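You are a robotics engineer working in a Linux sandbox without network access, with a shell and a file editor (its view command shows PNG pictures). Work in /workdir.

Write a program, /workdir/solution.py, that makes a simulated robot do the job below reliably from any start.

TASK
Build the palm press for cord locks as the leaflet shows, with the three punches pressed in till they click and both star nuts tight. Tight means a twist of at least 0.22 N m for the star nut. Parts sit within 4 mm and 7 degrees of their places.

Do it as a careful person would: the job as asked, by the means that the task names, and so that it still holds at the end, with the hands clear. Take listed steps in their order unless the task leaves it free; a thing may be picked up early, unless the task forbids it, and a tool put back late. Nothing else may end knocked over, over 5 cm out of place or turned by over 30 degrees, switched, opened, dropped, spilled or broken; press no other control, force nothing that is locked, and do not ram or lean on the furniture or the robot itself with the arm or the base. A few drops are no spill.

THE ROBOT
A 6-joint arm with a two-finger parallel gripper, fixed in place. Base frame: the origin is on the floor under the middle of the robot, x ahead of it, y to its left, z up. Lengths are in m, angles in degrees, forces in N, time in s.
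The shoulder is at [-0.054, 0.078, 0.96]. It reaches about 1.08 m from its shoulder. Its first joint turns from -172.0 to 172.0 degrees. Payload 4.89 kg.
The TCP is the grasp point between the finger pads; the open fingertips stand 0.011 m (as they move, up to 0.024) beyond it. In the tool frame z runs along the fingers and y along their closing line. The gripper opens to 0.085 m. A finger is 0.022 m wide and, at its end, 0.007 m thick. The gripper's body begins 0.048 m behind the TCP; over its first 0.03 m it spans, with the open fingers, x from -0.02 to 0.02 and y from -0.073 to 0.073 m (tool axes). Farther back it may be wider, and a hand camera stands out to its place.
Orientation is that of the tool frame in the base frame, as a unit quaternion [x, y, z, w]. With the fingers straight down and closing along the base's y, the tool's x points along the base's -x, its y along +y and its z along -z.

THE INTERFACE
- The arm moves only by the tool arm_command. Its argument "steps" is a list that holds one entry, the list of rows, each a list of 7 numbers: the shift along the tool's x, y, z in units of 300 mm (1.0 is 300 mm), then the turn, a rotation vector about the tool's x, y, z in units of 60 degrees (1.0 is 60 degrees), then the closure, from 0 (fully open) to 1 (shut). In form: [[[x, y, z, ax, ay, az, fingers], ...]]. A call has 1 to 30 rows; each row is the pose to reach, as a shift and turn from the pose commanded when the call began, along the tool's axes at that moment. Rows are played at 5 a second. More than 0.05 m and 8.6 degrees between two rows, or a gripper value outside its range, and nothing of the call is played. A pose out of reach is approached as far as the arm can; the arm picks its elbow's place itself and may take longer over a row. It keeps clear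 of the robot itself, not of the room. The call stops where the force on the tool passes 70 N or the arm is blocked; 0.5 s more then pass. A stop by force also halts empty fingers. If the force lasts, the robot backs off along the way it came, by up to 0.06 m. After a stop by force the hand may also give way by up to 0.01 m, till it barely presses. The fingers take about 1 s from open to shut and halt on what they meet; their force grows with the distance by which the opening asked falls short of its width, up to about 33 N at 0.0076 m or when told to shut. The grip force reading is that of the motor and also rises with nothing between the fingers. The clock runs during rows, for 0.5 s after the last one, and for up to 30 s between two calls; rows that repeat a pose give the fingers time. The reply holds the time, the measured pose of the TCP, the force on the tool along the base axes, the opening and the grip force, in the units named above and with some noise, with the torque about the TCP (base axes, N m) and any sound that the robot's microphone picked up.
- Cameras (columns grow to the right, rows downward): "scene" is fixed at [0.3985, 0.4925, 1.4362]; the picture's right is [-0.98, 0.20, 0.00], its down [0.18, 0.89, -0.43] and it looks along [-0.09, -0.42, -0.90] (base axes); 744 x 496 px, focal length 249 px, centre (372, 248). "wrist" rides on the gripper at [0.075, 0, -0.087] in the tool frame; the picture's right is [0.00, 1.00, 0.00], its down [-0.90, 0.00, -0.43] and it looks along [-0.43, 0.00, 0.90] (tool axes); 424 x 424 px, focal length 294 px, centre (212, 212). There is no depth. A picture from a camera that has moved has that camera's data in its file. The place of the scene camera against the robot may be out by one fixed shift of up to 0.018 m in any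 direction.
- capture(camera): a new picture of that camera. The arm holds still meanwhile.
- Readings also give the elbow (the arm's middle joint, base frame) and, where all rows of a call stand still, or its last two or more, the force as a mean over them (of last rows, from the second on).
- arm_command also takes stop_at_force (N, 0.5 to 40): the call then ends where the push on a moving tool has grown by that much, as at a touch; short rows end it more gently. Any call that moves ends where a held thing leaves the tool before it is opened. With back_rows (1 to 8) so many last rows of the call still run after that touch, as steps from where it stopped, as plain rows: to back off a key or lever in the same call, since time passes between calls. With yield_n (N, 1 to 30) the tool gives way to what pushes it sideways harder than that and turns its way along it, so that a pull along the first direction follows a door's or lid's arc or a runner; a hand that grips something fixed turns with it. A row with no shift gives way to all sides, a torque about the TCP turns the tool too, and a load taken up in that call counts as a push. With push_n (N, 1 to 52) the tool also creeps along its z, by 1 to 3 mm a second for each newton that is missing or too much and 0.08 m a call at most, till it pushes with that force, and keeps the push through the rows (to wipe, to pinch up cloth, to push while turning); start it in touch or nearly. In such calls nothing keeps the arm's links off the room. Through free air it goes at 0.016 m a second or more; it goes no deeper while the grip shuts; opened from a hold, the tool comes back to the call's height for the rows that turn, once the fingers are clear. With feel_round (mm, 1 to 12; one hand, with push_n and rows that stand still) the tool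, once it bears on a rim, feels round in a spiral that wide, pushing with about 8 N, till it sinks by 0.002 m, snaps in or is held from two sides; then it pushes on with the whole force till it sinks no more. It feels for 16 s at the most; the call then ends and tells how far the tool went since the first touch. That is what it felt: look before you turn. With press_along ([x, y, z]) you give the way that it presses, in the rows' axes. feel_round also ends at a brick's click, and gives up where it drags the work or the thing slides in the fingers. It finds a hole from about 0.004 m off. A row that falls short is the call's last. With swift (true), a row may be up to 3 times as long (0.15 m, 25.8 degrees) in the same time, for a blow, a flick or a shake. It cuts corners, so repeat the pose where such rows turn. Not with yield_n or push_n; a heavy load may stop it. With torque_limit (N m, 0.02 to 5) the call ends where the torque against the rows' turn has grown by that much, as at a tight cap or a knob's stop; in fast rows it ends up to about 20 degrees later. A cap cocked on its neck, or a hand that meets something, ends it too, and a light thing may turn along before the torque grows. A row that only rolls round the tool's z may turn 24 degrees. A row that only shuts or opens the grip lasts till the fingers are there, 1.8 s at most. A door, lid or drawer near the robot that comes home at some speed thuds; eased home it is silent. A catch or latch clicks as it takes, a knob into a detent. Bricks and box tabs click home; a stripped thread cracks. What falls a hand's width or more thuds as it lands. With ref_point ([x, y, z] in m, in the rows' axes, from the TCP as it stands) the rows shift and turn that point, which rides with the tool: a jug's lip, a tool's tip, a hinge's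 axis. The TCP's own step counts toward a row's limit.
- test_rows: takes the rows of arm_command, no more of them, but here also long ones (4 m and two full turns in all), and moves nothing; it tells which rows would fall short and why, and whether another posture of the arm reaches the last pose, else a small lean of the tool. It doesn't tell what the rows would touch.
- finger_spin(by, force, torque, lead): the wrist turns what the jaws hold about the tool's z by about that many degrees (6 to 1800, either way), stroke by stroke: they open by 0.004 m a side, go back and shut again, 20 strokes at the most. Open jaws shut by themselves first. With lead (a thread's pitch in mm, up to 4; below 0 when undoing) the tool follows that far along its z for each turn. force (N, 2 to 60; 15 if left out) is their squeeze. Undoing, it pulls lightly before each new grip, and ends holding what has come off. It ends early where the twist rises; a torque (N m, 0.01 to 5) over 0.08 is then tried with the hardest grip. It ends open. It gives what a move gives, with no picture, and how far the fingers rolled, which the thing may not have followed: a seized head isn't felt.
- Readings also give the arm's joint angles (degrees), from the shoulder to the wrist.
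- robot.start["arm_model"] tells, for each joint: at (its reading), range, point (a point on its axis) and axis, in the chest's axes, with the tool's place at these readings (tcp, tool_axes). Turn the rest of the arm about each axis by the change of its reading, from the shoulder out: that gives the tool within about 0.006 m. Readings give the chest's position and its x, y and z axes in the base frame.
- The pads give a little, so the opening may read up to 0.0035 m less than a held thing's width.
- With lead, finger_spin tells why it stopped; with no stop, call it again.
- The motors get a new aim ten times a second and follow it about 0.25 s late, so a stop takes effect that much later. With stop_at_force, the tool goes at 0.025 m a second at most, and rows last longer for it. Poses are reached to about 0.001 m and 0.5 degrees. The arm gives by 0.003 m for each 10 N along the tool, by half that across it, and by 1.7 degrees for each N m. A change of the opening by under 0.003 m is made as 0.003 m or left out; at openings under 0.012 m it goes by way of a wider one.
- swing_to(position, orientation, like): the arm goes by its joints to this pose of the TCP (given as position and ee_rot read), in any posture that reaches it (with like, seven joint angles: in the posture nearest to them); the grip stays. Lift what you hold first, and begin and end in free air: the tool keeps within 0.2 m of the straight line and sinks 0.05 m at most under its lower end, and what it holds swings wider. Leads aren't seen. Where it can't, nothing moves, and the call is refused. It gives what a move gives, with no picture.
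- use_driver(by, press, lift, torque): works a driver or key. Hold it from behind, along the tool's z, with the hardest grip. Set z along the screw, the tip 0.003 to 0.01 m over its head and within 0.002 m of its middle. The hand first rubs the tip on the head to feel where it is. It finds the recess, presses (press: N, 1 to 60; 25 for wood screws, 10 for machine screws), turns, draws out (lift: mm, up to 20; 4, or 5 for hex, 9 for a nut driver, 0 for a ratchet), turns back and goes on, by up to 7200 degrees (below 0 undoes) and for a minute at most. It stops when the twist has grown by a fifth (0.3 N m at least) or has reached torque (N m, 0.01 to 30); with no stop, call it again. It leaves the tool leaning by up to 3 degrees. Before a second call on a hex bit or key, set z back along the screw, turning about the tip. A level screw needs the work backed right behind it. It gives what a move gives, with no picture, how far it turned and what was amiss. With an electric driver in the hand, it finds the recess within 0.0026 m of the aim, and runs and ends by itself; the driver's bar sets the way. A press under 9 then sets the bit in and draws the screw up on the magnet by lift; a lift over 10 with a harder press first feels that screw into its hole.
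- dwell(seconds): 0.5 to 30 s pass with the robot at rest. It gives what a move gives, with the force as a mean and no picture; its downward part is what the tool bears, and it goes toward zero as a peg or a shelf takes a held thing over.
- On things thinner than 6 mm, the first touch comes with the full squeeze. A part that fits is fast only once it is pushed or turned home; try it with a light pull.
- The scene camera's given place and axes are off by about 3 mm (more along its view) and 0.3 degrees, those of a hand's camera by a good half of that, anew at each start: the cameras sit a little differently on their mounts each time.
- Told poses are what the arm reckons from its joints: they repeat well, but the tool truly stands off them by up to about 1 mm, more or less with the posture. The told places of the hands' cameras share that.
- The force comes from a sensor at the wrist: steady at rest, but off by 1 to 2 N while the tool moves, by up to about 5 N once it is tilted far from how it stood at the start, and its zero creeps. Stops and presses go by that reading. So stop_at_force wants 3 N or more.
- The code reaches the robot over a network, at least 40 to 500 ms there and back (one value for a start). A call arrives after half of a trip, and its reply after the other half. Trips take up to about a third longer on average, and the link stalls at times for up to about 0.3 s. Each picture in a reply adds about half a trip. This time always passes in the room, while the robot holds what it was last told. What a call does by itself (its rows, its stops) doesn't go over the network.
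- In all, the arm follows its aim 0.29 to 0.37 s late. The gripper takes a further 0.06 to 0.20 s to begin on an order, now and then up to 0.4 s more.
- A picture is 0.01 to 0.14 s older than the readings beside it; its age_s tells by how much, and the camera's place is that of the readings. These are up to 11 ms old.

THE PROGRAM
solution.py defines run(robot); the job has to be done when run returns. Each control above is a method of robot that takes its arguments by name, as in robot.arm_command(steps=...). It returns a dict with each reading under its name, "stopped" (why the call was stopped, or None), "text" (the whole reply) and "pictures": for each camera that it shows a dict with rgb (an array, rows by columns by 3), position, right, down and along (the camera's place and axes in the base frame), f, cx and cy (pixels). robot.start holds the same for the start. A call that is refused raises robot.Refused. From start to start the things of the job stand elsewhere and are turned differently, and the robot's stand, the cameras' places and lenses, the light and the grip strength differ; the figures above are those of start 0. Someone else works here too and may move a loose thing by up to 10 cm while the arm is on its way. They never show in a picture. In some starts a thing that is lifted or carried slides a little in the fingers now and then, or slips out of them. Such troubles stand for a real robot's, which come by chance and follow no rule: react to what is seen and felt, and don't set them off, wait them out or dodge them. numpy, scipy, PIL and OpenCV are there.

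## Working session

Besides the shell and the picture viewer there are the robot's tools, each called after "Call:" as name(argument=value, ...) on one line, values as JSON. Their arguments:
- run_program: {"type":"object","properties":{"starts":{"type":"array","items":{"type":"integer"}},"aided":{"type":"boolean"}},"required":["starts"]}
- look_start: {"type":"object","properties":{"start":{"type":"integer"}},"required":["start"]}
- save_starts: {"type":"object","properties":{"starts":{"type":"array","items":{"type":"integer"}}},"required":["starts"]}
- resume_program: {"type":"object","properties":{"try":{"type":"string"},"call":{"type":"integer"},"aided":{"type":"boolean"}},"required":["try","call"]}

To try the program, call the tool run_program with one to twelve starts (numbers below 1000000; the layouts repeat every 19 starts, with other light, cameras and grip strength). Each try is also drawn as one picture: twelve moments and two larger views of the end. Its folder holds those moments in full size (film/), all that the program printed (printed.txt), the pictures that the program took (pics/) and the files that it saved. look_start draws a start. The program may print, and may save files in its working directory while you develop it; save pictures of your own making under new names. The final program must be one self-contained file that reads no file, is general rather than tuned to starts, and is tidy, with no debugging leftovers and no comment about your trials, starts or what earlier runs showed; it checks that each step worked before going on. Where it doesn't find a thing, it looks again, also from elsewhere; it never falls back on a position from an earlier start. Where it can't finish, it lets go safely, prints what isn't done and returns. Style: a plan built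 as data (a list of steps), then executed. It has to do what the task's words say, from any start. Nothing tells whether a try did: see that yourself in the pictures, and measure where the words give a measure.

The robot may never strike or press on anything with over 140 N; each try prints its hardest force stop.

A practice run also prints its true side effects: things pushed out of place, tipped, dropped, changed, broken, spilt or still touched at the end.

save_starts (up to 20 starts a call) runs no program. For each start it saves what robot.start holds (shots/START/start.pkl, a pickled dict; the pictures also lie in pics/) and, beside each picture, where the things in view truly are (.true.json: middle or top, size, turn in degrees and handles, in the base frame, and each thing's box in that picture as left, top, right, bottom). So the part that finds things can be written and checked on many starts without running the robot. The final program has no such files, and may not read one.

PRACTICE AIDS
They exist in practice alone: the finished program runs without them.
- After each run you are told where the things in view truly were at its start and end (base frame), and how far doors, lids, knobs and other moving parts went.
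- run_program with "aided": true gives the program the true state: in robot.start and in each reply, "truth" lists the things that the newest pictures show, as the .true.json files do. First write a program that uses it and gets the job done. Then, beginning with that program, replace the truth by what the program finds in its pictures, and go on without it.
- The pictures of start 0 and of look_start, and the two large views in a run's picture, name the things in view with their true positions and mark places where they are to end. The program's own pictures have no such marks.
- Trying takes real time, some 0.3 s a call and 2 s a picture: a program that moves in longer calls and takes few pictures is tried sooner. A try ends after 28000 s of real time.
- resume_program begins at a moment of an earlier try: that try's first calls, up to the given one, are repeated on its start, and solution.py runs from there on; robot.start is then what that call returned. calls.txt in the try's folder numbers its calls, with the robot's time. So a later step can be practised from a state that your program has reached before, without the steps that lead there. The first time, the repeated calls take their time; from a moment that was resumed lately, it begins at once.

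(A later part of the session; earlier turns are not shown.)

```bash
cd /workdir && ls && wc -l src/*.py dev/*.py && cat build.sh && cat src/00_head.py src/10_geometry.py
```

```text
__pycache__
build.sh
dev
pics
runs
shots
solution.py
src
start0
view
    33 src/00_head.py
   245 src/10_geometry.py
   113 src/20_camera.py
   166 src/30_fit.py
   118 src/40_arm.py
   131 src/50_scene.py
   132 src/55_find.py
   304 src/60_plan.py
   111 dev/collect1.py
    22 dev/colour.py
    10 dev/dbg.py
    13 dev/dbg2.py
    18 dev/gmm.py
    82 dev/k0.py
    19 dev/label.py
    33 dev/labmask.py
     4 dev/lay.py
    26 dev/lib.py
    28 dev/lib0.py
   135 dev/measure.py
    24 dev/resid.py
    24 dev/rig.py
    21 dev/t1.py
    48 dev/t2.py
    24 dev/t3.py
    16 dev/t4.py
    22 dev/tfind.py
    22 dev/tplan.py
    15 dev/u.py
  1959 total
#!/bin/bash
# usage: build.sh [extra dev files...]  -> solution.py
cd /workdir; cat src/*.py "$@" > solution.py; python3 -m py_compile solution.py && wc -l solution.py
"""Builds the palm press for cord locks in the order of its leaflet.

Lengths are in millimetres and poses are 4 x 4 matrices in the robot's base frame.
"""
import functools
import itertools
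from dataclasses import dataclass, field

import cv2
import numpy as np
from scipy import ndimage, sparse
from scipy.spatial.transform import Rotation

# The shades of each paint, as (share, means, spreads) of log(red / green), log(blue / green) and log brightness,
# each less that of the board's wood in the same light.
SHADES = {
    'wood': [(.55, .01, -.03, -.01, .025, .045, .13), (.4, -.03, .06, .03, .035, .05, .1),
             (.05, .02, -.03, -.5, .04, .06, .3)],
    'table': [(.95, -.35, .19, -.51, .03, .035, .1), (.05, -.34, .2, -.9, .04, .04, .22)],
    'grey': [(.84, -.24, .32, .07, .03, .035, .16), (.16, -.15, .23, -.83, .05, .06, .24)],
    'white': [(.67, -.16, .22, .39, .035, .045, .18), (.33, -.12, .17, -.28, .05, .05, .28)],
    'yellow': [(.48, -.01, -.71, .17, .035, .14, .13), (.32, -.11, -.35, .22, .05, .18, .1),
               (.2, .07, -1.04, -.4, .045, .22, .27)],
    'green': [(.58, -.88, -.24, -.61, .14, .07, .28), (.42, -.76, -.15, -.14, .1, .06, .18)],
    'brass': [(.48, .04, -.44, -.1, .035, .07, .23), (.33, -.12, -.1, .27, .045, .18, .13),
              (.19, .2, -.73, -.85, .07, .2, .21)],
    'black': [(.6, -.2, .31, -.7, .035, .05, .36), (.2, -.2, .31, -.15, .035, .05, .25),
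              (.1, .02, 0, -1.46, .07, .11, .3), (.1, -.34, .25, -1.78, .1, .07, .3)],
    'steel': [(.68, -.18, .28, -.04, .04, .05, .4), (.32, .01, .07, -.41, .1, .12, .2)],
    'red': [(.64, .53, .21, .03, .15, .04, .14), (.36, .9, .13, -.43, .16, .08, .28)],
    'blue': [(.57, -.57, .66, -.24, .09, .06, .37), (.43, -.42, .55, .03, .06, .06, .13)],
}
PAINTS = tuple(SHADES)


# ---------------------------------------------------------------- geometry

X, Y, Z = np.eye(3)


def unit(v):
    return v / np.maximum(np.linalg.norm(v, axis=-1, keepdims=True), 1e-9)


def angle(a, b):
    """The angle between two directions, in degrees."""
    return np.degrees(np.arccos(np.clip((unit(a) * unit(b)).sum(-1), -1, 1)))


def spun(rotvec):
    rotvec = np.asarray(rotvec, float)
    return Rotation.from_rotvec(rotvec.reshape(-1, 3)).as_matrix().reshape(rotvec.shape + (3,))


def turn(axis, degrees):
    return spun(np.radians(degrees)[..., None] * unit(np.asarray(axis, float)))


def pose(R=np.eye(3), p=(0, 0, 0)):
    R, p = np.asarray(R, float), np.asarray(p, float)
    T = np.zeros(np.broadcast_shapes(R.shape[:-2], p.shape[:-1]) + (4, 4))
    T[..., :3, :3], T[..., :3, 3], T[..., 3, 3] = R, p, 1
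    return T


def shifted(T, by):
    return pose(T[..., :3, :3], T[..., :3, 3] + by)


def inverse(T):
    back = np.swapaxes(T[..., :3, :3], -1, -2)
    return pose(back, -(back @ T[..., :3, 3:])[..., 0])


def carry(T, points):
    """Points (..., n, 3) of a frame, as seen from outside it."""
    return points @ np.swapaxes(T[..., :3, :3], -1, -2) + T[..., None, :3, 3]


def swing(a, b):
    """The least rotation that takes direction a to direction b."""
    axis = np.cross(a, b)
    return turn(axis if np.linalg.norm(axis) > 1e-6 else np.cross(a, X + Y / 3), angle(a, b))


def between(A, B, share):
    """Poses on the straight way from A to B."""
    share = np.asarray(share, float)[..., None]
    rotvec = Rotation.from_matrix(A[:3, :3].T @ B[:3, :3]).as_rotvec()
    return pose(A[:3, :3] @ spun(rotvec * share), A[:3, 3] + (B[:3, 3] - A[:3, 3]) * share)


def outside(*gaps):
    """Joins the signed gaps along square axes into one signed distance."""
    beyond = np.sqrt(sum(np.maximum(g, 0) ** 2 for g in gaps))
    return beyond + np.minimum(functools.reduce(np.maximum, gaps), 0)


def spread(low, high, step, least=1):
    """Evenly spread values, each in the middle of its share of the range."""
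    n = max(least, int(round((high - low) / step)))
    return low + (high - low) * (np.arange(n) + .5) / n


def grid(centre, span, step):
    """A level square of points."""
    line = np.arange(-span, span + 1, step)
    return (np.stack(np.meshgrid(line, line, [0], indexing='ij'), -1)[:, :, 0] + centre).astype(np.float32)


class Shape:
    """A solid about its z axis, made of simple pieces, less its bores.

    cones: (x, r0, z0, r1, z1, paint); bores: (x, r, z0, z1); slab: (half x, half y, z0, z1);
    star: (mean r, lobe, z0, z1); dome: (r, z0, height). The mark is the middle of what has the main paint.
    """

    def __init__(self, paint, cones=(), bores=(), slab=None, star=None, dome=None):
        self.paint, self.cones, self.bores, self.slab, self.star, self.dome = paint, cones, bores, slab, star, dome
        skin, normals, paints = (np.concatenate(column) for column in zip(*self._faces(paint)))
        self.bottom, self.top = skin[:, 2].min(), skin[:, 2].max()
        self.reach = np.linalg.norm(skin, axis=1).max()
        bare = (self.distance(skin + .4 * normals) > 0) & (self.distance(skin - .4 * normals) < 0)
        self.skin, self.normals, self.paints = skin[bare], normals[bare], paints[bare]
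        self.radius = np.hypot(*skin.T[:2]).max()
        self.mark = self.skin[self.paints == PAINTS.index(paint)].mean(0) * Z
        self.creases, self.crease_steps = (np.concatenate(column) for column in zip(*self._creases()))
        self.sight = np.r_[0, np.geomspace(.8, min(2 * self.reach, 60), 8)].astype(np.float32)

    def _star(self, bearing):
        return self.star[0] + self.star[1] * np.cos(6 * bearing)

    def distance(self, P, solid=False):
        x, y, z = P[..., 0], P[..., 1], P[..., 2]
        radii = {at: np.sqrt((x - at) ** 2 + y * y) for at in {0} | {c[0] for c in (*self.cones, *self.bores)}}
        pieces = [outside(radii[at] - (r0 if r0 == r1 else r0 + (r1 - r0) * np.clip((z - z0) / (z1 - z0), 0, 1)),
                          np.maximum(z0 - z, z - z1)) for at, r0, z0, r1, z1, _ in self.cones]
        if self.slab:
            a, b, z0, z1 = self.slab
            pieces.append(outside(abs(x) - a, abs(y) - b, np.maximum(z0 - z, z - z1)))
        if self.star:
            rim = self.star[0] + self.star[1] if solid else self._star(np.arctan2(y, x))
            pieces.append(outside(radii[0] - rim, np.maximum(self.star[2] - z, z - self.star[3])))
        if self.dome:
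            r, z0, height = self.dome
            pieces.append(np.maximum((np.hypot(radii[0] / r, (z - z0) / height) - 1) * height, z0 - z))
        d = functools.reduce(np.minimum, pieces)
        for at, r, z0, z1 in () if solid else self.bores:
            floor = z - z0 if z0 > self.bottom + .1 else r
            d = np.maximum(d, np.minimum(r - radii[at], floor))
        return d

    def _faces(self, paint):
        """Points, normals and paints that cover the surface evenly."""
        step = 5. if self.slab else 2.6
        faces = []

        def ring(at, r, z, outward, upward, colour):
            a = spread(0, 2 * np.pi, step / np.mean(r(np.arange(9.)) if callable(r) else r), 3)
            spoke = np.c_[np.cos(a), np.sin(a), 0 * a]
            points = spoke * (r(a)[:, None] if callable(r) else r) + [at, 0, z]
            faces.append((points, unit(spoke * outward + Z * upward), np.full(len(a), PAINTS.index(colour))))

        for at, r0, z0, r1, z1, colour in self.cones:
            for z in spread(z0, z1, step):
                ring(at, r0 + (r1 - r0) * (z - z0) / (z1 - z0), z, 1, 0, colour)
            for r, z, side in ((r0, z0, -1), (r1, z1, 1)):
                for inner in spread(0, r, step):
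                    ring(at, inner, z, 0, side, colour)
        if self.star:
            for z in spread(*self.star[2:], step):
                ring(0, self._star, z, 1, 0, paint)
            for z, side in zip(self.star[2:], (-1, 1)):
                for inner in spread(0, self.star[0] - 1, step):
                    ring(0, inner, z, 0, side, paint)
        if self.dome:
            r, z0, height = self.dome
            for a in np.arccos(spread(0, 1, step / r) ** .7):
                ring(0, r * np.cos(a), z0 + height * np.sin(a), np.cos(a) / r, np.sin(a) / height, paint)
        if self.slab:
            a, b, z0, z1 = self.slab
            spans = [(-a, a), (-b, b), (z0, z1)]
            for axis, side in itertools.product(range(3), range(2)):
                lines = [[span[side]] if k == axis else spread(*span, step) for k, span in enumerate(spans)]
                points = np.array(list(itertools.product(*lines)))
                normals = np.tile(np.eye(3)[axis] * (2 * side - 1), (len(points), 1))
                faces.append((points, normals, np.full(len(points), PAINTS.index(paint))))
        return faces

    def _creases(self):
        """Points on the sharp edges, each with the step along its edge that it stands for."""
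        ends = [(at, r, z) for at, r0, z0, r1, z1, _ in self.cones for r, z in ((r0, z0), (r1, z1))]
        ends += [(0, *self.dome[:2])] if self.dome else []
        rims = [end for end in ends if ends.count(end) == 1]
        rims += [(at, r, z) for at, r, z0, z1 in self.bores for z in (z0, z1)]
        loops = []
        for at, r, z in rims:
            a = spread(0, 2 * np.pi, 2.6 / r, 12)
            loops.append(np.c_[at + r * np.cos(a), r * np.sin(a), 0 * a + z])
        for z in self.star[2:] if self.star else ():
            a = spread(0, 2 * np.pi, np.pi / 30)
            loops.append(np.c_[self._star(a) * np.cos(a), self._star(a) * np.sin(a), 0 * a + z])
        edges = [(p, (np.roll(p, -1, 0) - np.roll(p, 1, 0)) / 2) for p in loops]
        if self.slab:
            a, b, z0, z1 = self.slab
            for z, side in itertools.product((z0, z1), (-1, 1)):
                for along, half, middle in ((X, a, [0, side * b, z]), (Y, b, [side * a, 0, z])):
                    t = spread(-half, half, 5)
                    edges.append((middle + t[:, None] * along, np.tile(along * (t[1] - t[0]), (len(t), 1))))
        return edges

    def outline(self, eyes):
        """The edges that show from each of the eyes (h, 3): points, steps along them, which are in sight."""
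        count = len(eyes)
        points = [np.broadcast_to(self.creases, (count,) + self.creases.shape)]
        steps = [np.broadcast_to(self.crease_steps, points[0].shape)]
        real = [np.ones(points[0].shape[:2], bool)]
        for at, r0, z0, r1, z1, _ in self.cones:
            e = eyes - X * at
            graze = (r0 + (r1 - r0) * (e[:, 2] - z0) / (z1 - z0)) / np.hypot(e[:, 0], e[:, 1] + 1e-9)
            share = spread(0, 1, (4.5 if self.slab else 2.6) / (z1 - z0), 2)[:, None]
            for side in (1, -1):
                a = np.arctan2(e[:, 1], e[:, 0]) + side * np.arccos(np.clip(graze, -1, 1))
                spoke = np.c_[np.cos(a), np.sin(a), 0 * a][:, None]
                run = spoke * (r1 - r0) + Z * (z1 - z0)
                points.append(spoke * r0 + [at, 0, z0] + run * share)
                steps.append(np.broadcast_to(run / len(share), points[-1].shape))
                real.append(np.repeat(abs(graze[:, None]) < .9, len(share), 1))
        if self.dome:
            r, z0, height = self.dome
            scale = np.array([r, r, height])
            e = unit((eyes - Z * z0) / scale)[:, None]
            a = spread(-np.pi / 2, np.pi / 2, np.pi / 20)[:, None]
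            level = unit(np.cross(Z, e + 1e-6))
            crest = np.cross(e, level)
            points.append((crest * np.cos(a) + level * np.sin(a)) * scale + Z * z0)
            steps.append((level * np.cos(a) - crest * np.sin(a)) * scale * np.pi / 20)
            real.append(np.ones((count, len(a)), bool))
        points = np.concatenate(points, 1)
        return points, np.concatenate(steps, 1), np.concatenate(real, 1) & self.in_sight(points, eyes)

    def in_sight(self, points, eyes):
        toward = unit(eyes[:, None] - points).astype(np.float32)
        probes = points.astype(np.float32)[:, :, None] + toward[:, :, None] * self.sight[:, None]
        return self.distance(probes).min(-1) > -.25


def drum(r, z0, z1, paint, at=0):
    return at, r, z0, r, z1, paint


def holes(z0, z1, *places):
    """Bores at each (x, r) and at its mirror image."""
    return [(at, r, z0, z1) for x, r in places for at in sorted({-x, x})]


POST, NEST = 78, 40
PLATE_TOP, POCKET_FLOOR, SHOULDER, STUD_TOP = 18.3, 10.3, 118.5, 142
BOARD_THICKNESS = 8.8

# Each part has its origin in its middle and its z pointing up as it is built in. The origin of the base,
# the board and the rack lies on the board's top, and x runs along the row of posts.
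SHAPES = {
    'cup': Shape('white', [drum(13.95, -10.9, 10.9, 'white')], [(0, 8.1, -5, 10.9)]),
    'collar': Shape('yellow', [drum(14.4, -5.2, 5.2, 'yellow')], [(0, 7.4, -5.2, 5.2)]),
    'spring': Shape('green', [drum(12.5, -16.8, 16.8, 'green')], [(0, 8.5, -16.8, 16.8)]),
    'bush': Shape('brass', [drum(13.5, .2, 9.6, 'brass'), drum(9.7, -9.6, .2, 'brass')], [(0, 7.4, -9.6, 9.6)]),
    'punch': Shape('black', [drum(10, 6, 16, 'black'), drum(5.7, -10, 6, 'steel'), (0, 4.4, -16, 5.7, -10, 'steel')]),
    'nut': Shape('black', [drum(10, -8, -3, 'black')], [(0, 4, -8, 8)], star=(16.5, 1.8, -3, 8)),
    'rod': Shape('red', [drum(19, 22.5, 34, 'red'), drum(5.7, -43.5, 22.5, 'steel')], dome=(19, 34, 9.5)),
    'ram': Shape('red', (), holes(-5.8, 5.8, (0, 6.1), (NEST, 6.1), (POST, 10.1)), slab=(98, 19, -5.8, 5.8)),
    'bridge': Shape('blue', (), holes(-5.8, 5.8, (0, 6.4), (POST, 4.4)), slab=(98, 15, -5.8, 5.8)),
    'base': Shape('grey', [drum(r, z0, z1, 'steel', at) for at in (-POST, POST)
                           for r, z0, z1 in ((6.9, PLATE_TOP, SHOULDER), (3.9, SHOULDER, STUD_TOP))],
                  holes(POCKET_FLOOR, PLATE_TOP, (0, 14.4), (NEST, 14.4)), slab=(100, 45, 3.4, PLATE_TOP)),
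    'rack': Shape('wood', (), holes(0, 16, (25, 6.5), (75, 6.5)), slab=(100, 20, 0, 16)),
    'board': Shape('wood', slab=(350, 135, -BOARD_THICKNESS, 0)),
}
```

```bash
cd /workdir && cat src/20_camera.py src/30_fit.py
```

```text
# ---------------------------------------------------------------- the hand and its camera

FULL_OPENING = 85.
FINGER_HALF_WIDTH = 11.


def fingertip(opening):
    """How far the fingertips stand beyond the TCP: they ride on swinging links."""
    return np.sqrt(57.1 ** 2 - (opening / 2 - 4.9) ** 2) - 32


def finger_boxes(opening):
    """Boxes (low corner, high corner) in the tool frame around the finger on the +y side."""
    inner, tip, w = opening / 2, fingertip(opening), FINGER_HALF_WIDTH
    return [((-w, inner, tip - 14), (w, inner + 8, tip)),
            ((-w, inner, tip - 38), (w, inner + 14, tip - 14)),
            ((-14, inner + 4, tip - 50), (14, inner + 26, tip - 38)),
            ((-19.5, max(inner - 3, 0), tip - 68), (19.5, inner + 32, tip - 50)),
            ((-19.5, 0, -107), (19.5, max(inner + 32, 66), max(tip - 68, -48)))]


class Camera:
    """What is learnt about the hand's camera: the error of its mount and its colour cast."""

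    HUES = np.arange(-.6, .6, .01)
    USUAL_WOOD = np.array([.16, -.25, 5.05])

    def __init__(self):
        self.mount = np.eye(4)
        self.hues_seen = np.zeros((len(self.HUES) - 1,) * 2)

    def wood_hue(self, colours):
        """The hue of the wood: that which best accounts for both the wood and the table in all pictures so far."""
        self.hues_seen += np.histogram2d(colours[:, 0], colours[:, 1], [self.HUES] * 2)[0]
        seen = np.sqrt(ndimage.gaussian_filter(self.hues_seen, 3))
        hues = np.stack(np.meshgrid(*[self.HUES[:-1] + .005] * 2, indexing='ij'), -1)
        usual = np.exp(-.5 * ((hues - self.USUAL_WOOD[:2]) ** 2).sum(-1) / .18 ** 2)
        merit = usual * (seen + ndimage.shift(seen, -100 * np.array(SHADES['table'][0][1:3]), order=0))
        return hues.reshape(-1, 2)[merit.argmax()]

    def paint_odds(self, rgb, usable):
        """For each paint, how well (0 to 255) each pixel goes with it."""
        log = np.log(rgb + 4)
        colour = np.stack([log[..., 0] - log[..., 1], log[..., 2] - log[..., 1], log.mean(-1)])
        colour[:2] -= self.wood_hue(colour[:, usable > 0].T)[:, None, None].astype(np.float32)
        coarse = colour[:, ::4, ::4]
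        table = np.array(SHADES['table'][0][1:4])
        on_wood, on_table = (np.hypot(coarse[0] - hue[0], .7 * (coarse[1] - hue[1])) < .07 for hue in (0 * table, table))
        ground = (on_wood | on_table) & (usable[::4, ::4] > 0)
        light = coarse[2] - on_table * table[2]
        level = np.median(np.r_[light[ground], np.full(200, self.USUAL_WOOD[2])])
        ground = (ground & (abs(light - level) < .7)).astype(float)
        light = level + cv2.GaussianBlur(ground * (light - level), (0, 0), 7) / (cv2.GaussianBlur(ground, (0, 0), 7) + .02)
        colour[2] -= cv2.resize(light, rgb.shape[1::-1])
        likely = np.zeros((len(PAINTS),) + rgb.shape[:2], np.float32)
        for layer, shades in zip(likely, SHADES.values()):
            for share, *shade in shades:
                near = 6 / (6 + sum(((c - mean) / width) ** 2 for c, mean, width in zip(colour, shade, shade[3:])))
                layer += float(share / np.prod(shade[3:])) * (near * near) ** 2 * np.sqrt(near)
        likely[:2] *= 10
        rivals = likely[:2].sum(0) + .3 * likely[2:].sum(0) + .05
        likely[:2] /= rivals
        likely[2:] /= rivals + .7 * likely[2:]
        return (255 * likely).astype(np.uint8)


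class View:
    """One picture of the hand's camera."""

    def __init__(self, picture, tool, opening, camera):
        self.told = pose(np.c_[picture['right'], picture['down'], picture['along']],
                         1000 * np.asarray(picture['position']))
        self.tool, self.camera = tool, camera
        self.f, self.centre = picture['f'], np.array([picture['cx'], picture['cy']]) - .5
        rgb = cv2.GaussianBlur(np.asarray(picture['rgb'], np.float32), (0, 0), .6)
        self.whole = np.pad(np.ones(np.array(rgb.shape[:2]) - 6, np.uint8), 3)
        self.past_hand = self.whole.copy()
        for box, side in itertools.product(finger_boxes(opening), (1, -1)):
            corners = np.array(list(itertools.product(*zip(*box)))) * [1, side, 1]
            hull = cv2.convexHull(np.round(self.project(carry(tool, corners))).astype(np.int32))
            cv2.fillConvexPoly(self.past_hand, hull, 0)
        self.past_hand = cv2.erode(self.past_hand, np.ones((9, 9)), borderValue=1)
        self.paint = camera.paint_odds(rgb, self.past_hand)
        self.trust = self.past_hand * np.where(rgb[..., :2].min(-1) > 246, 1, 8).astype(np.uint8)
        self.image = 255 * (rgb / 255) ** .7
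        coils = self.paint[PAINTS.index('green'), ..., None] / np.float32(255)
        self.image += .45 * coils * (np.float32([40, 190, 40]) - self.image)

    @property
    def frame(self):
        """The camera's pose, with the error of its mount taken out."""
        return self.told @ self.camera.mount

    @property
    def eye(self):
        return self.frame[:3, 3]

    def project(self, points):
        frame = self.frame
        q = (points - frame[:3, 3]) @ frame[:3, :3]
        return q[..., :2] * self.f / np.maximum(q[..., 2:], 5) + self.centre

    def read(self, layer, pixels):
        """A layer's values at the pixels, zero outside the picture."""
        flat = pixels.astype(np.float32).reshape(-1, 2)
        rows = np.concatenate([flat, np.zeros((256 - len(flat) % 256, 2), np.float32)]).reshape(-1, 256, 2)
        values = cv2.remap(layer, rows, None, cv2.INTER_LINEAR)
        return values.reshape(-1, *layer.shape[2:])[:len(flat)].reshape(pixels.shape[:-1] + layer.shape[2:])

    def shows(self, points):
        return self.read(self.past_hand, self.project(points)) > 0


# ---------------------------------------------------------------- fitting shapes to pictures

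class Sighting:
    """The outline of a shape at several poses, and the edges that lie near it in one view.

    Edges behind the screens, which are (shape, pose) pairs, are left out. A held part is in front of the fingers.
    """

    def __init__(self, shape, poses, view, screens=(), held=False):
        self.shape, self.view = shape, view
        self.eyes = carry(inverse(poses), view.eye[None])[:, 0]
        self.points, self.steps, self.shown = shape.outline(self.eyes)
        self.usable, self.screens = view.whole if held else view.past_hand, screens
        self.shown &= self.unscreened(carry(poses, self.points))

    def unscreened(self, points):
        view = self.view
        clear = view.read(self.usable, view.project(points)) > .5
        middle = points.mean((0, 1))
        size = np.linalg.norm(points - middle, axis=-1).max()
        for shape, T in self.screens:
            line = middle + unit(view.eye - middle) * np.arange(0, 150, 6)[:, None]
            near = shape.distance(carry(inverse(T), line)) < size + 4
            if near.any():
                depths = np.arange(max(6 * near.argmax() - 6, 2), 150 - 6 * near[::-1].argmax() + 6, 4.)
                probes = points[:, :, None] + unit(view.eye - points)[:, :, None] * depths[:, None]
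                clear &= shape.distance(carry(inverse(T), probes).astype(np.float32)).min(-1) > -.2
        return clear

    def match(self, poses, reach):
        """Finds the best edge within reach (mm) across each outline point."""
        view, frame = self.view, self.view.frame
        self.world = carry(poses, self.points)
        q = (self.world - frame[:3, 3]) @ frame[:3, :3]
        q[..., 2] = np.maximum(q[..., 2], 5)
        pixels = view.project(self.world)
        run = view.project(carry(poses, self.points + .1 * self.steps)) - pixels
        normal = unit(run)[..., ::-1] * [1, -1]
        self.scale = view.f / np.median(q[..., 2])
        self.length = self.shown * np.linalg.norm(run, axis=-1) * 10 / self.scale
        self.reach = max(reach * self.scale, 1.5)
        stride = max(.5, self.reach / 8)
        offsets = stride * np.arange(-np.ceil(self.reach / stride) - 2, np.ceil(self.reach / stride) + 3)
        seen = self.length > 0
        profile = view.read(view.image, pixels[seen][:, None] + normal[seen][:, None] * offsets[:, None])
        rise = np.sqrt(((profile[:, 2:] - profile[:, :-2]) ** 2).sum(-1)) / max(1, 2 * stride) ** .5
        before, here, after = rise[:, :-2], rise[:, 1:-1], rise[:, 2:]
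        merit = ((here >= before) & (here > after)) * np.minimum(here, 30) * np.exp(
            -1.5 * (offsets[2:-2] / self.reach) ** 2)
        at = np.arange(len(merit)), merit.argmax(1)
        apex = .5 * (before[at] - after[at]) / np.minimum(before[at] - 2 * here[at] + after[at], -1e-6)
        self.miss, self.strength = np.zeros(seen.shape), np.zeros(seen.shape)
        self.miss[seen] = offsets[2:-2][at[1]] + stride * np.clip(apex, -.5, .5)
        self.strength[seen] = np.clip((here[at] - 3.5) / 12, 0, 1) * (merit[at] > 0)
        pull = np.concatenate([normal, -(normal * q[..., :2]).sum(-1, keepdims=True) / q[..., 2:]], -1)
        self.pull = (pull * view.f / q[..., 2:]) @ frame[:3, :3].T
        self.weight = self.length * self.strength / (1 + (self.miss / (.45 * self.reach)) ** 2) ** 2 / 2.6
        return self

    def slopes(self, pivots):
        """How each miss changes with a shift, and with a turn about the pivots."""
        return np.concatenate([self.pull, np.cross(self.world - pivots[..., None, :], self.pull)], -1)

    def agreement(self):
        """The length of outline that lies on an edge, the length that lies near one, and the length in sight."""
        widths = max(.7, .45 * self.scale), max(1.3, 1.1 * self.scale)
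        return *((self.length * self.strength * np.exp(-.5 * (self.miss / w) ** 2)).sum(1) for w in widths), self.length.sum(1)

    def colouring(self, poses):
        """The area of skin that has the right paint, and the area in sight."""
        shape, view = self.shape, self.view
        keep = slice(None, None, max(1, len(shape.skin) // 160) | 1)
        skin = np.broadcast_to(shape.skin[keep], (len(poses),) + shape.skin[keep].shape)
        facing = (unit(self.eyes[:, None] - skin) * shape.normals[keep]).sum(-1)
        world = carry(poses, skin)
        area = np.maximum(facing - .15, 0) * shape.in_sight(skin, self.eyes) * self.unscreened(world)
        odds, pixels = np.zeros(area.shape), view.project(world)
        for paint in set(shape.paints):
            which = shape.paints[keep] == paint
            odds[:, which] = view.read(view.paint[paint], pixels[:, which]) / 255
        return (area * odds).sum(1), area.sum(1)


def scan(shape, poses, views, reach=(12, 12, 18), **options):
    """Tries each pose at all shifts within reach. Gives it at its best shift, with the length of outline on edges."""
    cell, slack = 1.5, int(np.linalg.norm(reach) / 2 + 2)
    shifts = cell * np.array(list(itertools.product(*(range(-int(r / cell), int(r / cell) + 1) for r in reach))))
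    middle, fit = poses[:, :3, 3].mean(0), 0
    for view in views:
        s = Sighting(shape, poses, view, **options)
        origin, scale = view.project(middle), cell * view.f / ((middle - view.eye) @ view.frame[:3, 2])
        spots = (view.project(carry(poses, s.points)) - origin) / scale
        runs = ((view.project(carry(poses, s.points + .1 * s.steps)) - origin) / scale - spots)[s.shown] * 10 * cell
        spots = np.round(spots[s.shown]).astype(int)
        half = int(abs(spots).max(initial=0))
        pixels = origin + scale / 2 * grid(np.zeros(3), 2 * (half + slack), 1)[..., :2]
        along_u, along_v = np.gradient(view.read(view.image, pixels), axis=(0, 1))
        edges = np.stack([(along_v ** 2 - along_u ** 2).sum(-1), -2 * (along_u * along_v).sum(-1)], -1)
        edges *= view.read(s.usable, pixels)[..., None] / (np.linalg.norm(edges, axis=-1, keepdims=True) + 25)
        edges = cv2.GaussianBlur(edges, (0, 0), 1.2)[::2, ::2]
        windows = np.lib.stride_tricks.sliding_window_view(edges, (2 * slack + 1,) * 2, (0, 1))
        cells, column = np.unique((spots + half) @ [2 * half + 1, 1], return_inverse=True)
        windows = windows[cells // (2 * half + 1), cells % (2 * half + 1)].reshape(len(cells), 2, -1)
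        wanted = (runs @ [1, 1j]) ** 2 / (np.linalg.norm(runs, axis=1) + 1e-9)
        response = sum(sparse.csr_matrix((weights, (np.nonzero(s.shown)[0], column)), (len(poses), len(cells)))
                       @ windows[:, k] for k, weights in enumerate((wanted.real, wanted.imag)))
        response -= .15 * np.bincount(np.nonzero(s.shown)[0], abs(wanted), len(poses))[:, None]
        offsets = np.clip(np.round((view.project(middle + shifts) - origin) / scale), -slack, slack).astype(int)
        fit = fit + response.astype(np.float32)[:, (offsets + slack) @ [2 * slack + 1, 1]]
    return shifted(poses, shifts[fit.argmax(1)]), fit.max(1)


def nudged(poses, step):
    return pose(spun(step[..., 3:]) @ poses[..., :3, :3], poses[..., :3, 3] + step[..., :3])


def refine(shape, poses, views, reaches, stiffness=None, **options):
    """Moves each pose till the shape's outline lies on the views' edges. Stiffness (6 x 6) ties it to its start."""
    moved = np.zeros((len(poses), 6))
    stiffness = np.zeros((6, 6)) if stiffness is None else stiffness
    damping = np.diag([.3, .3, .3, 60, 60, 60])
    for count, reach in enumerate(reaches):
        if count % 2 == 0:
            sightings = [Sighting(shape, poses, view, **options) for view in views]
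        normal, drive = stiffness + damping, -moved @ stiffness
        for s in sightings:
            slopes = s.match(poses, reach).slopes(poses[:, :3, 3])
            weighted = np.swapaxes(slopes * s.weight[..., None], 1, 2)
            normal, drive = normal + weighted @ slopes, drive + (weighted @ s.miss[..., None])[..., 0]
        step = np.linalg.solve(normal, drive[..., None])[..., 0]
        poses, moved = nudged(poses, step), moved + step
    return poses


def judge(shape, poses, views, **options):
    """For each pose: the share of its outline on edges, the weight of evidence, the share of skin in the right paint."""
    sightings = [Sighting(shape, poses, view, **options).match(poses, 1.5) for view in views]
    on_edge, near_edge, length = sum(np.array(s.agreement()) for s in sightings)
    painted, area = sum(np.array(s.colouring(poses)) for s in sightings)
    return on_edge / (length + 10), np.maximum(on_edge + 2 * near_edge - .8 * length, 0), painted / (area + 1)


def calibrate(things, views, mount, reaches=(3, 2, 1.5, 1, 1, 1)):
    """Fits the camera's mount along with the things [shape, pose], changing both in place."""
    error = np.r_[mount[:3, 3], Rotation.from_matrix(mount[:3, :3]).as_rotvec()]
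    prior = np.diag([.5] * 3 + [1e5] * 3)
    for reach in reaches:
        size = 6 * len(things) + 6
        normal, drive = np.diag(np.tile([.3, .3, .3, 60, 60, 60], len(things) + 1)), np.zeros(size)
        normal[-6:, -6:] += prior
        drive[-6:] -= prior @ error
        for (k, (shape, T)), view in itertools.product(enumerate(things), views):
            if view.shows(carry(T, shape.creases[::8])).mean() > .25:
                s = Sighting(shape, T[None], view).match(T[None], reach)
                by_camera = (s.slopes(view.eye)[0].reshape(-1, 2, 3) @ view.frame[:3, :3]).reshape(-1, 6)
                slopes = np.c_[s.slopes(T[:3, 3])[0], -by_camera]
                columns = np.r_[6 * k:6 * k + 6, size - 6:size]
                normal[np.ix_(columns, columns)] += slopes.T @ (slopes * s.weight[0, :, None])
                drive[columns] += slopes.T @ (s.weight[0] * s.miss[0])
        step = np.linalg.solve(normal, drive).reshape(-1, 6)
        for (_, T), own in zip(things, step):
            T[:] = nudged(T, own)
        error += step[-1]
        mount[:] = pose(spun(error[3:]), error[:3])
```

```bash
cd /workdir && cat src/40_arm.py src/50_scene.py
```

```text
# ---------------------------------------------------------------- the arm

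DOWN = np.diag([-1., 1, -1])
ROWS_PER_CALL = 30


class Kinematics:
    """Closed-form kinematics of the six joints, with the elbow up and the wrist outward."""

    def __init__(self, start):
        model = start['arm_model']
        point, axis = 1000 * np.array(model['point']), np.array(model['axis'])
        self.origin = 1000 * np.array(start['chest position']) + point[0]
        self.upper, self.fore = (np.linalg.norm(np.cross(point[b] - point[a], axis[1])) for a, b in ((1, 3), (3, 4)))
        self.side = (point[5] - point[0]) @ axis[1]
        self.link = (point[5] - point[6]) @ axis[5]
        self.hand = (1000 * np.array(model['tcp']) - point[5]) @ axis[6]
        self.limits = np.radians(np.array(model['range'])[[0, 1, 3, 4, 5, 6]])

    def solve(self, T):
        """The joint angles for tool poses, and how many degrees they have to spare."""
        x, z = T[..., :3, 0], T[..., :3, 2]
        wrist = T[..., :3, 3] - self.hand * z - self.origin
        q1 = np.arctan2(wrist[..., 1], wrist[..., 0]) - np.arcsin(
            np.clip(self.side / np.hypot(wrist[..., 0], wrist[..., 1]), -1, 1))
        out = np.stack([np.cos(q1), np.sin(q1), 0 * q1], -1)
        across = np.cross(Z, out)
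        back = unit(np.cross(across, z))
        end = wrist + self.link * back
        r, h = (end * out).sum(-1), end[..., 2]
        q3 = np.arccos(np.clip((r * r + h * h - self.upper ** 2 - self.fore ** 2) / (2 * self.upper * self.fore), -1, 1))
        q2 = np.arctan2(r, h) - np.arctan2(self.fore * np.sin(q3), self.upper + self.fore * np.cos(q3))
        q4 = q2 + q3 + np.arctan2(-back[..., 2], -(back * out).sum(-1))
        q5 = np.arccos(np.clip((z * across).sum(-1), -1, 1))
        q6 = np.arctan2((np.cross(back, x) * z).sum(-1), (back * x).sum(-1))
        q = np.stack([q1, q2, q3, q4, q5, q6], -1)
        spare = np.degrees(np.minimum(q - self.limits[:, 0], self.limits[:, 1] - q)) - [2, 2, 10, 4, 20, 4]
        return q, spare.min(-1)

    def chain(self, q):
        """The tool's poses at joint angles, and balls (centres, radii) that cover the forearm and the wrist."""
        q1, q2, q3, q4, q5, q6 = (q[..., k, None] for k in range(6))
        out = np.cos(q1) * X + np.sin(q1) * Y
        across = np.cross(Z, out)
        upper, fore, back = (np.sin(a) * out + np.cos(a) * Z for a in (q2, q2 + q3, q2 + q3 - q4 - np.pi / 2))
        z = np.cos(q5) * across + np.sin(q5) * np.cross(back, across)
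        x = np.cos(q6) * back + np.sin(q6) * np.cross(z, back)
        end = self.origin + self.upper * upper + self.fore * fore
        wrist = end + self.side * across - self.link * back
        centres = ([end - d * fore + 7 * across for d in (50, 100, 150, 200)]
                   + [end + d * across for d in (-20, 30, 80, self.side)]
                   + [wrist + d * back for d in (50, self.link + 35)] + [wrist + d * z for d in (-30, 15, 60, 95)])
        return pose(np.stack([x, np.cross(z, x), z], -1), wrist + self.hand * z), np.stack(centres, -2), 48

    def sweep(self, start, goal, stride, degrees):
        """Tool poses on the way of an even turn of the joints."""
        a, b = self.solve(start)[0], self.solve(goal)[0]
        fine = self.chain(a + (b - a) * np.linspace(0, 1, 41)[:, None])[0]
        count = int(np.ceil(40 * max(step.max() / most for step, most in zip(gaps(fine[1:], fine[:-1]), (stride, degrees)))))
        return np.array([*self.chain(a + (b - a) * np.arange(1, count)[:, None] / max(count, 1))[0], goal])


class Arm:
    """Moves the tool and keeps its latest readings."""

    def __init__(self, robot):
        self.robot, self.kinematics = robot, Kinematics(robot.start)
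        self.closure = 0.
        self.note(robot.start)

    def note(self, reading, aim=None):
        """Takes in a reading. Rows count from the commanded pose, which is the last aim unless the call ended early."""
        self.reading = reading
        self.tool = pose(Rotation.from_quat(reading['ee_rot']).as_matrix(), 1000 * np.array(reading['position']))
        self.opening = 1000 * reading['opening']
        self.force = np.array(reading.get('mean force') or reading['contact_force'])
        if aim is None or reading['stopped']:
            self.aim = self.tool
        else:
            distance, degrees = gaps(aim, self.tool)
            pressing = np.linalg.norm(self.force) > 4
            self.aim = between(aim, self.tool, 0 if pressing else 1 if distance > 1.3 or degrees > .7 else .2)
        return reading['stopped']

    def play(self, poses, **options):
        """Runs through the poses, one a row. Tells why it was stopped, if it was."""
        poses = np.array(poses)
        while len(poses):
            rows = inverse(self.aim) @ poses[:ROWS_PER_CALL]
            turns = np.degrees(Rotation.from_matrix(rows[:, :3, :3]).as_rotvec())
            count = int(np.cumprod(np.linalg.norm(turns, axis=1) < 165).sum())
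            rows = np.c_[rows[:, :3, 3] / 300, turns / 60, np.full(len(rows), self.closure)][:count]
            aim = None if 'push_n' in options else poses[count - 1]
            if self.note(self.robot.arm_command(steps=[rows.tolist()], **options), aim):
                return self.reading['stopped']
            poses = poses[count:]

    def line(self, goal, stride=40, rest=0, **options):
        """Goes straight to a pose and stays there for some rows."""
        return self.play([*straight(self.aim, goal, stride), *[goal] * rest], **options)

    def open_to(self, opening, rows=3):
        self.closure = float(np.clip(1 - opening / FULL_OPENING, 0, 1))
        self.play([self.aim] * rows)


def gaps(A, B):
    """The distance and the angle between poses."""
    trace = (A[..., :3, :3] * B[..., :3, :3]).sum((-1, -2))
    return np.linalg.norm(A[..., :3, 3] - B[..., :3, 3], axis=-1), np.degrees(np.arccos(np.clip(trace / 2 - .5, -1, 1)))


def straight(A, B, stride=40):
    distance, degrees = gaps(A, B)
    count = max(1, int(np.ceil(max(distance / stride, degrees / 7.5))))
    return between(A, B, np.arange(1, count + 1) / count)


# ---------------------------------------------------------------- the scene

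KIT = {'ram': 1, 'bridge': 1, 'rod': 1, 'spring': 2, 'cup': 3, 'collar': 2, 'bush': 2, 'nut': 2, 'punch': 3}
BARS = ('ram', 'bridge')
REVERSIBLE = ('collar', 'spring', 'ram', 'bridge')
RACK_ON_BOARD = pose(p=(-245, -70, 0))


@dataclass(eq=False)
class Thing:
    kind: str
    pose: np.ndarray
    merit: float = 1.
    built: bool = False

    @property
    def shape(self):
        return SHAPES[self.kind]

    @property
    def middle(self):
        return self.pose[:3, 3]

    @property
    def axis(self):
        return self.pose[:3, 2]

    @property
    def skin(self):
        return carry(self.pose, self.shape.skin)

    def distance(self, points, within=25):
        """The distance of points from the thing, or `within` where they are clearly farther."""
        skin = self.skin
        low, high = skin.min(0) - within, skin.max(0) + within
        result = np.full(points.shape[:-1], within, np.float32)
        near = np.logical_and.reduce([(points[..., k] > low[k]) & (points[..., k] < high[k]) for k in range(3)])
        if near.any():
            result[near] = self.shape.distance(carry(inverse(self.pose).astype(np.float32), points[near]))
        return result


def nearest(things, points, radii=0.):
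    """The gap between balls and the nearest of the things, up to 20 mm."""
    within = 20 + np.max(radii)
    low, high = points.reshape(-1, 3).min(0), points.reshape(-1, 3).max(0)
    gap = np.full(points.shape[:-1], within, np.float32)
    for thing in things:
        if np.linalg.norm(np.clip(thing.middle, low, high) - thing.middle) < thing.shape.reach + within:
            gap = np.minimum(gap, thing.distance(points, within))
    return np.minimum(gap - radii, 20)


class Scene:
    """The board with its rack and base, the parts that were found, and the room that other things take."""

    CELL = 8.
    SPAN = 640.

    def __init__(self, board, rack, base):
        self.board, self.rack, self.base = board, rack, base
        self.parts = []
        self.centre = board.middle - Z * BOARD_THICKNESS
        self.on_table = self.bulky = self.clutter = None

    @property
    def table(self):
        return self.board.middle[2] - BOARD_THICKNESS

    def things(self, but=()):
        return [thing for thing in (self.rack, self.base, *self.parts) if thing not in but]

    def screens(self, but=()):
        return [(thing.shape, thing.pose) for thing in self.things(but) if thing.built]

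    def ground(self, points, radii=0.):
        """The gap between balls and the table or the board."""
        return np.minimum(points[..., 2] - radii - self.table, nearest([self.board], points, radii))

    def distance(self, points, but=()):
        return np.minimum(self.ground(points), nearest(self.things(but), points))

    def _cells(self, points):
        cells = np.round((points - self.centre + [self.SPAN, self.SPAN, 0]) / self.CELL).astype(int)
        return tuple(np.moveaxis(np.clip(cells, 0, np.array(self.clutter.shape) - 1), -1, 0))

    def clutter_distance(self, points):
        above = np.maximum(points[..., 2] - self.table - self.CELL * self.clutter.shape[2], 0)
        return np.maximum(self.clutter[self._cells(points)], np.where(above > 0, above, -np.inf))

    def over_table(self, points):
        return self.on_table[self._cells(points)[:2]]

    def crowded(self, points):
        """Whether points lie over something much larger than a part."""
        return self.bulky[self._cells(points)[:2]]

    def carve(self, views):
        """Maps the other things: what stands where no view sees through to the table or the board."""
        ground = grid(self.centre, self.SPAN, self.CELL)
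        levels = np.arange(40) * self.CELL
        clear = np.zeros(ground.shape[:2] + levels.shape, bool)
        for view in views:
            bare = ((view.paint[0] > 128) | (view.paint[1] > 128)) * view.past_hand
            bare = cv2.erode(bare, np.ones((3, 3)))
            for k, level in enumerate(levels[levels < view.eye[2] - self.table - 40]):
                clear[..., k] |= view.read(bare, view.project(ground + Z * (level + 2))) > 0
        green = gather(views, ground)[PAINTS.index('table')] > .6
        patches, count = ndimage.label(ndimage.binary_opening(green, iterations=2))
        green = np.isin(patches, np.nonzero(np.bincount(patches.ravel())[1:] > 150)[0] + 1)
        hull = cv2.convexHull(np.argwhere(green)[:, ::-1].astype(np.int32))
        self.on_table = cv2.fillConvexPoly(np.zeros(green.shape, np.uint8), hull, 1) > 0
        known = np.min([nearest([self.board, *self.things()], ground + Z * level) for level in (8, 22)], 0) < 12
        taken = ndimage.binary_opening(~clear[..., 0] & self.on_table & ~known, np.ones((3, 3)))
        self.bulky = ndimage.binary_dilation(ndimage.binary_opening(taken, np.ones((8, 8))))
        solid = np.logical_and.accumulate(~clear, -1) & taken[..., None]
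        solid[0, 0, -1] = True
        beyond, within = (ndimage.distance_transform_edt(cells).astype(np.float32) for cells in (~solid, solid))
        self.clutter = self.CELL * (beyond - within + solid - .5)


def gather(views, points):
    """For each paint, its mean odds at the points over the views that show them."""
    total, weight = 0, 1e-3
    for view in views:
        pixels = view.project(points)
        share = view.read(view.trust, pixels) * np.float32(300 / (view.eye[2] - points[0, 0, 2])) ** 2
        total, weight = total + share * np.array([view.read(layer, pixels) for layer in view.paint]), weight + share
    return (total / weight / 255).astype(np.float32)
```

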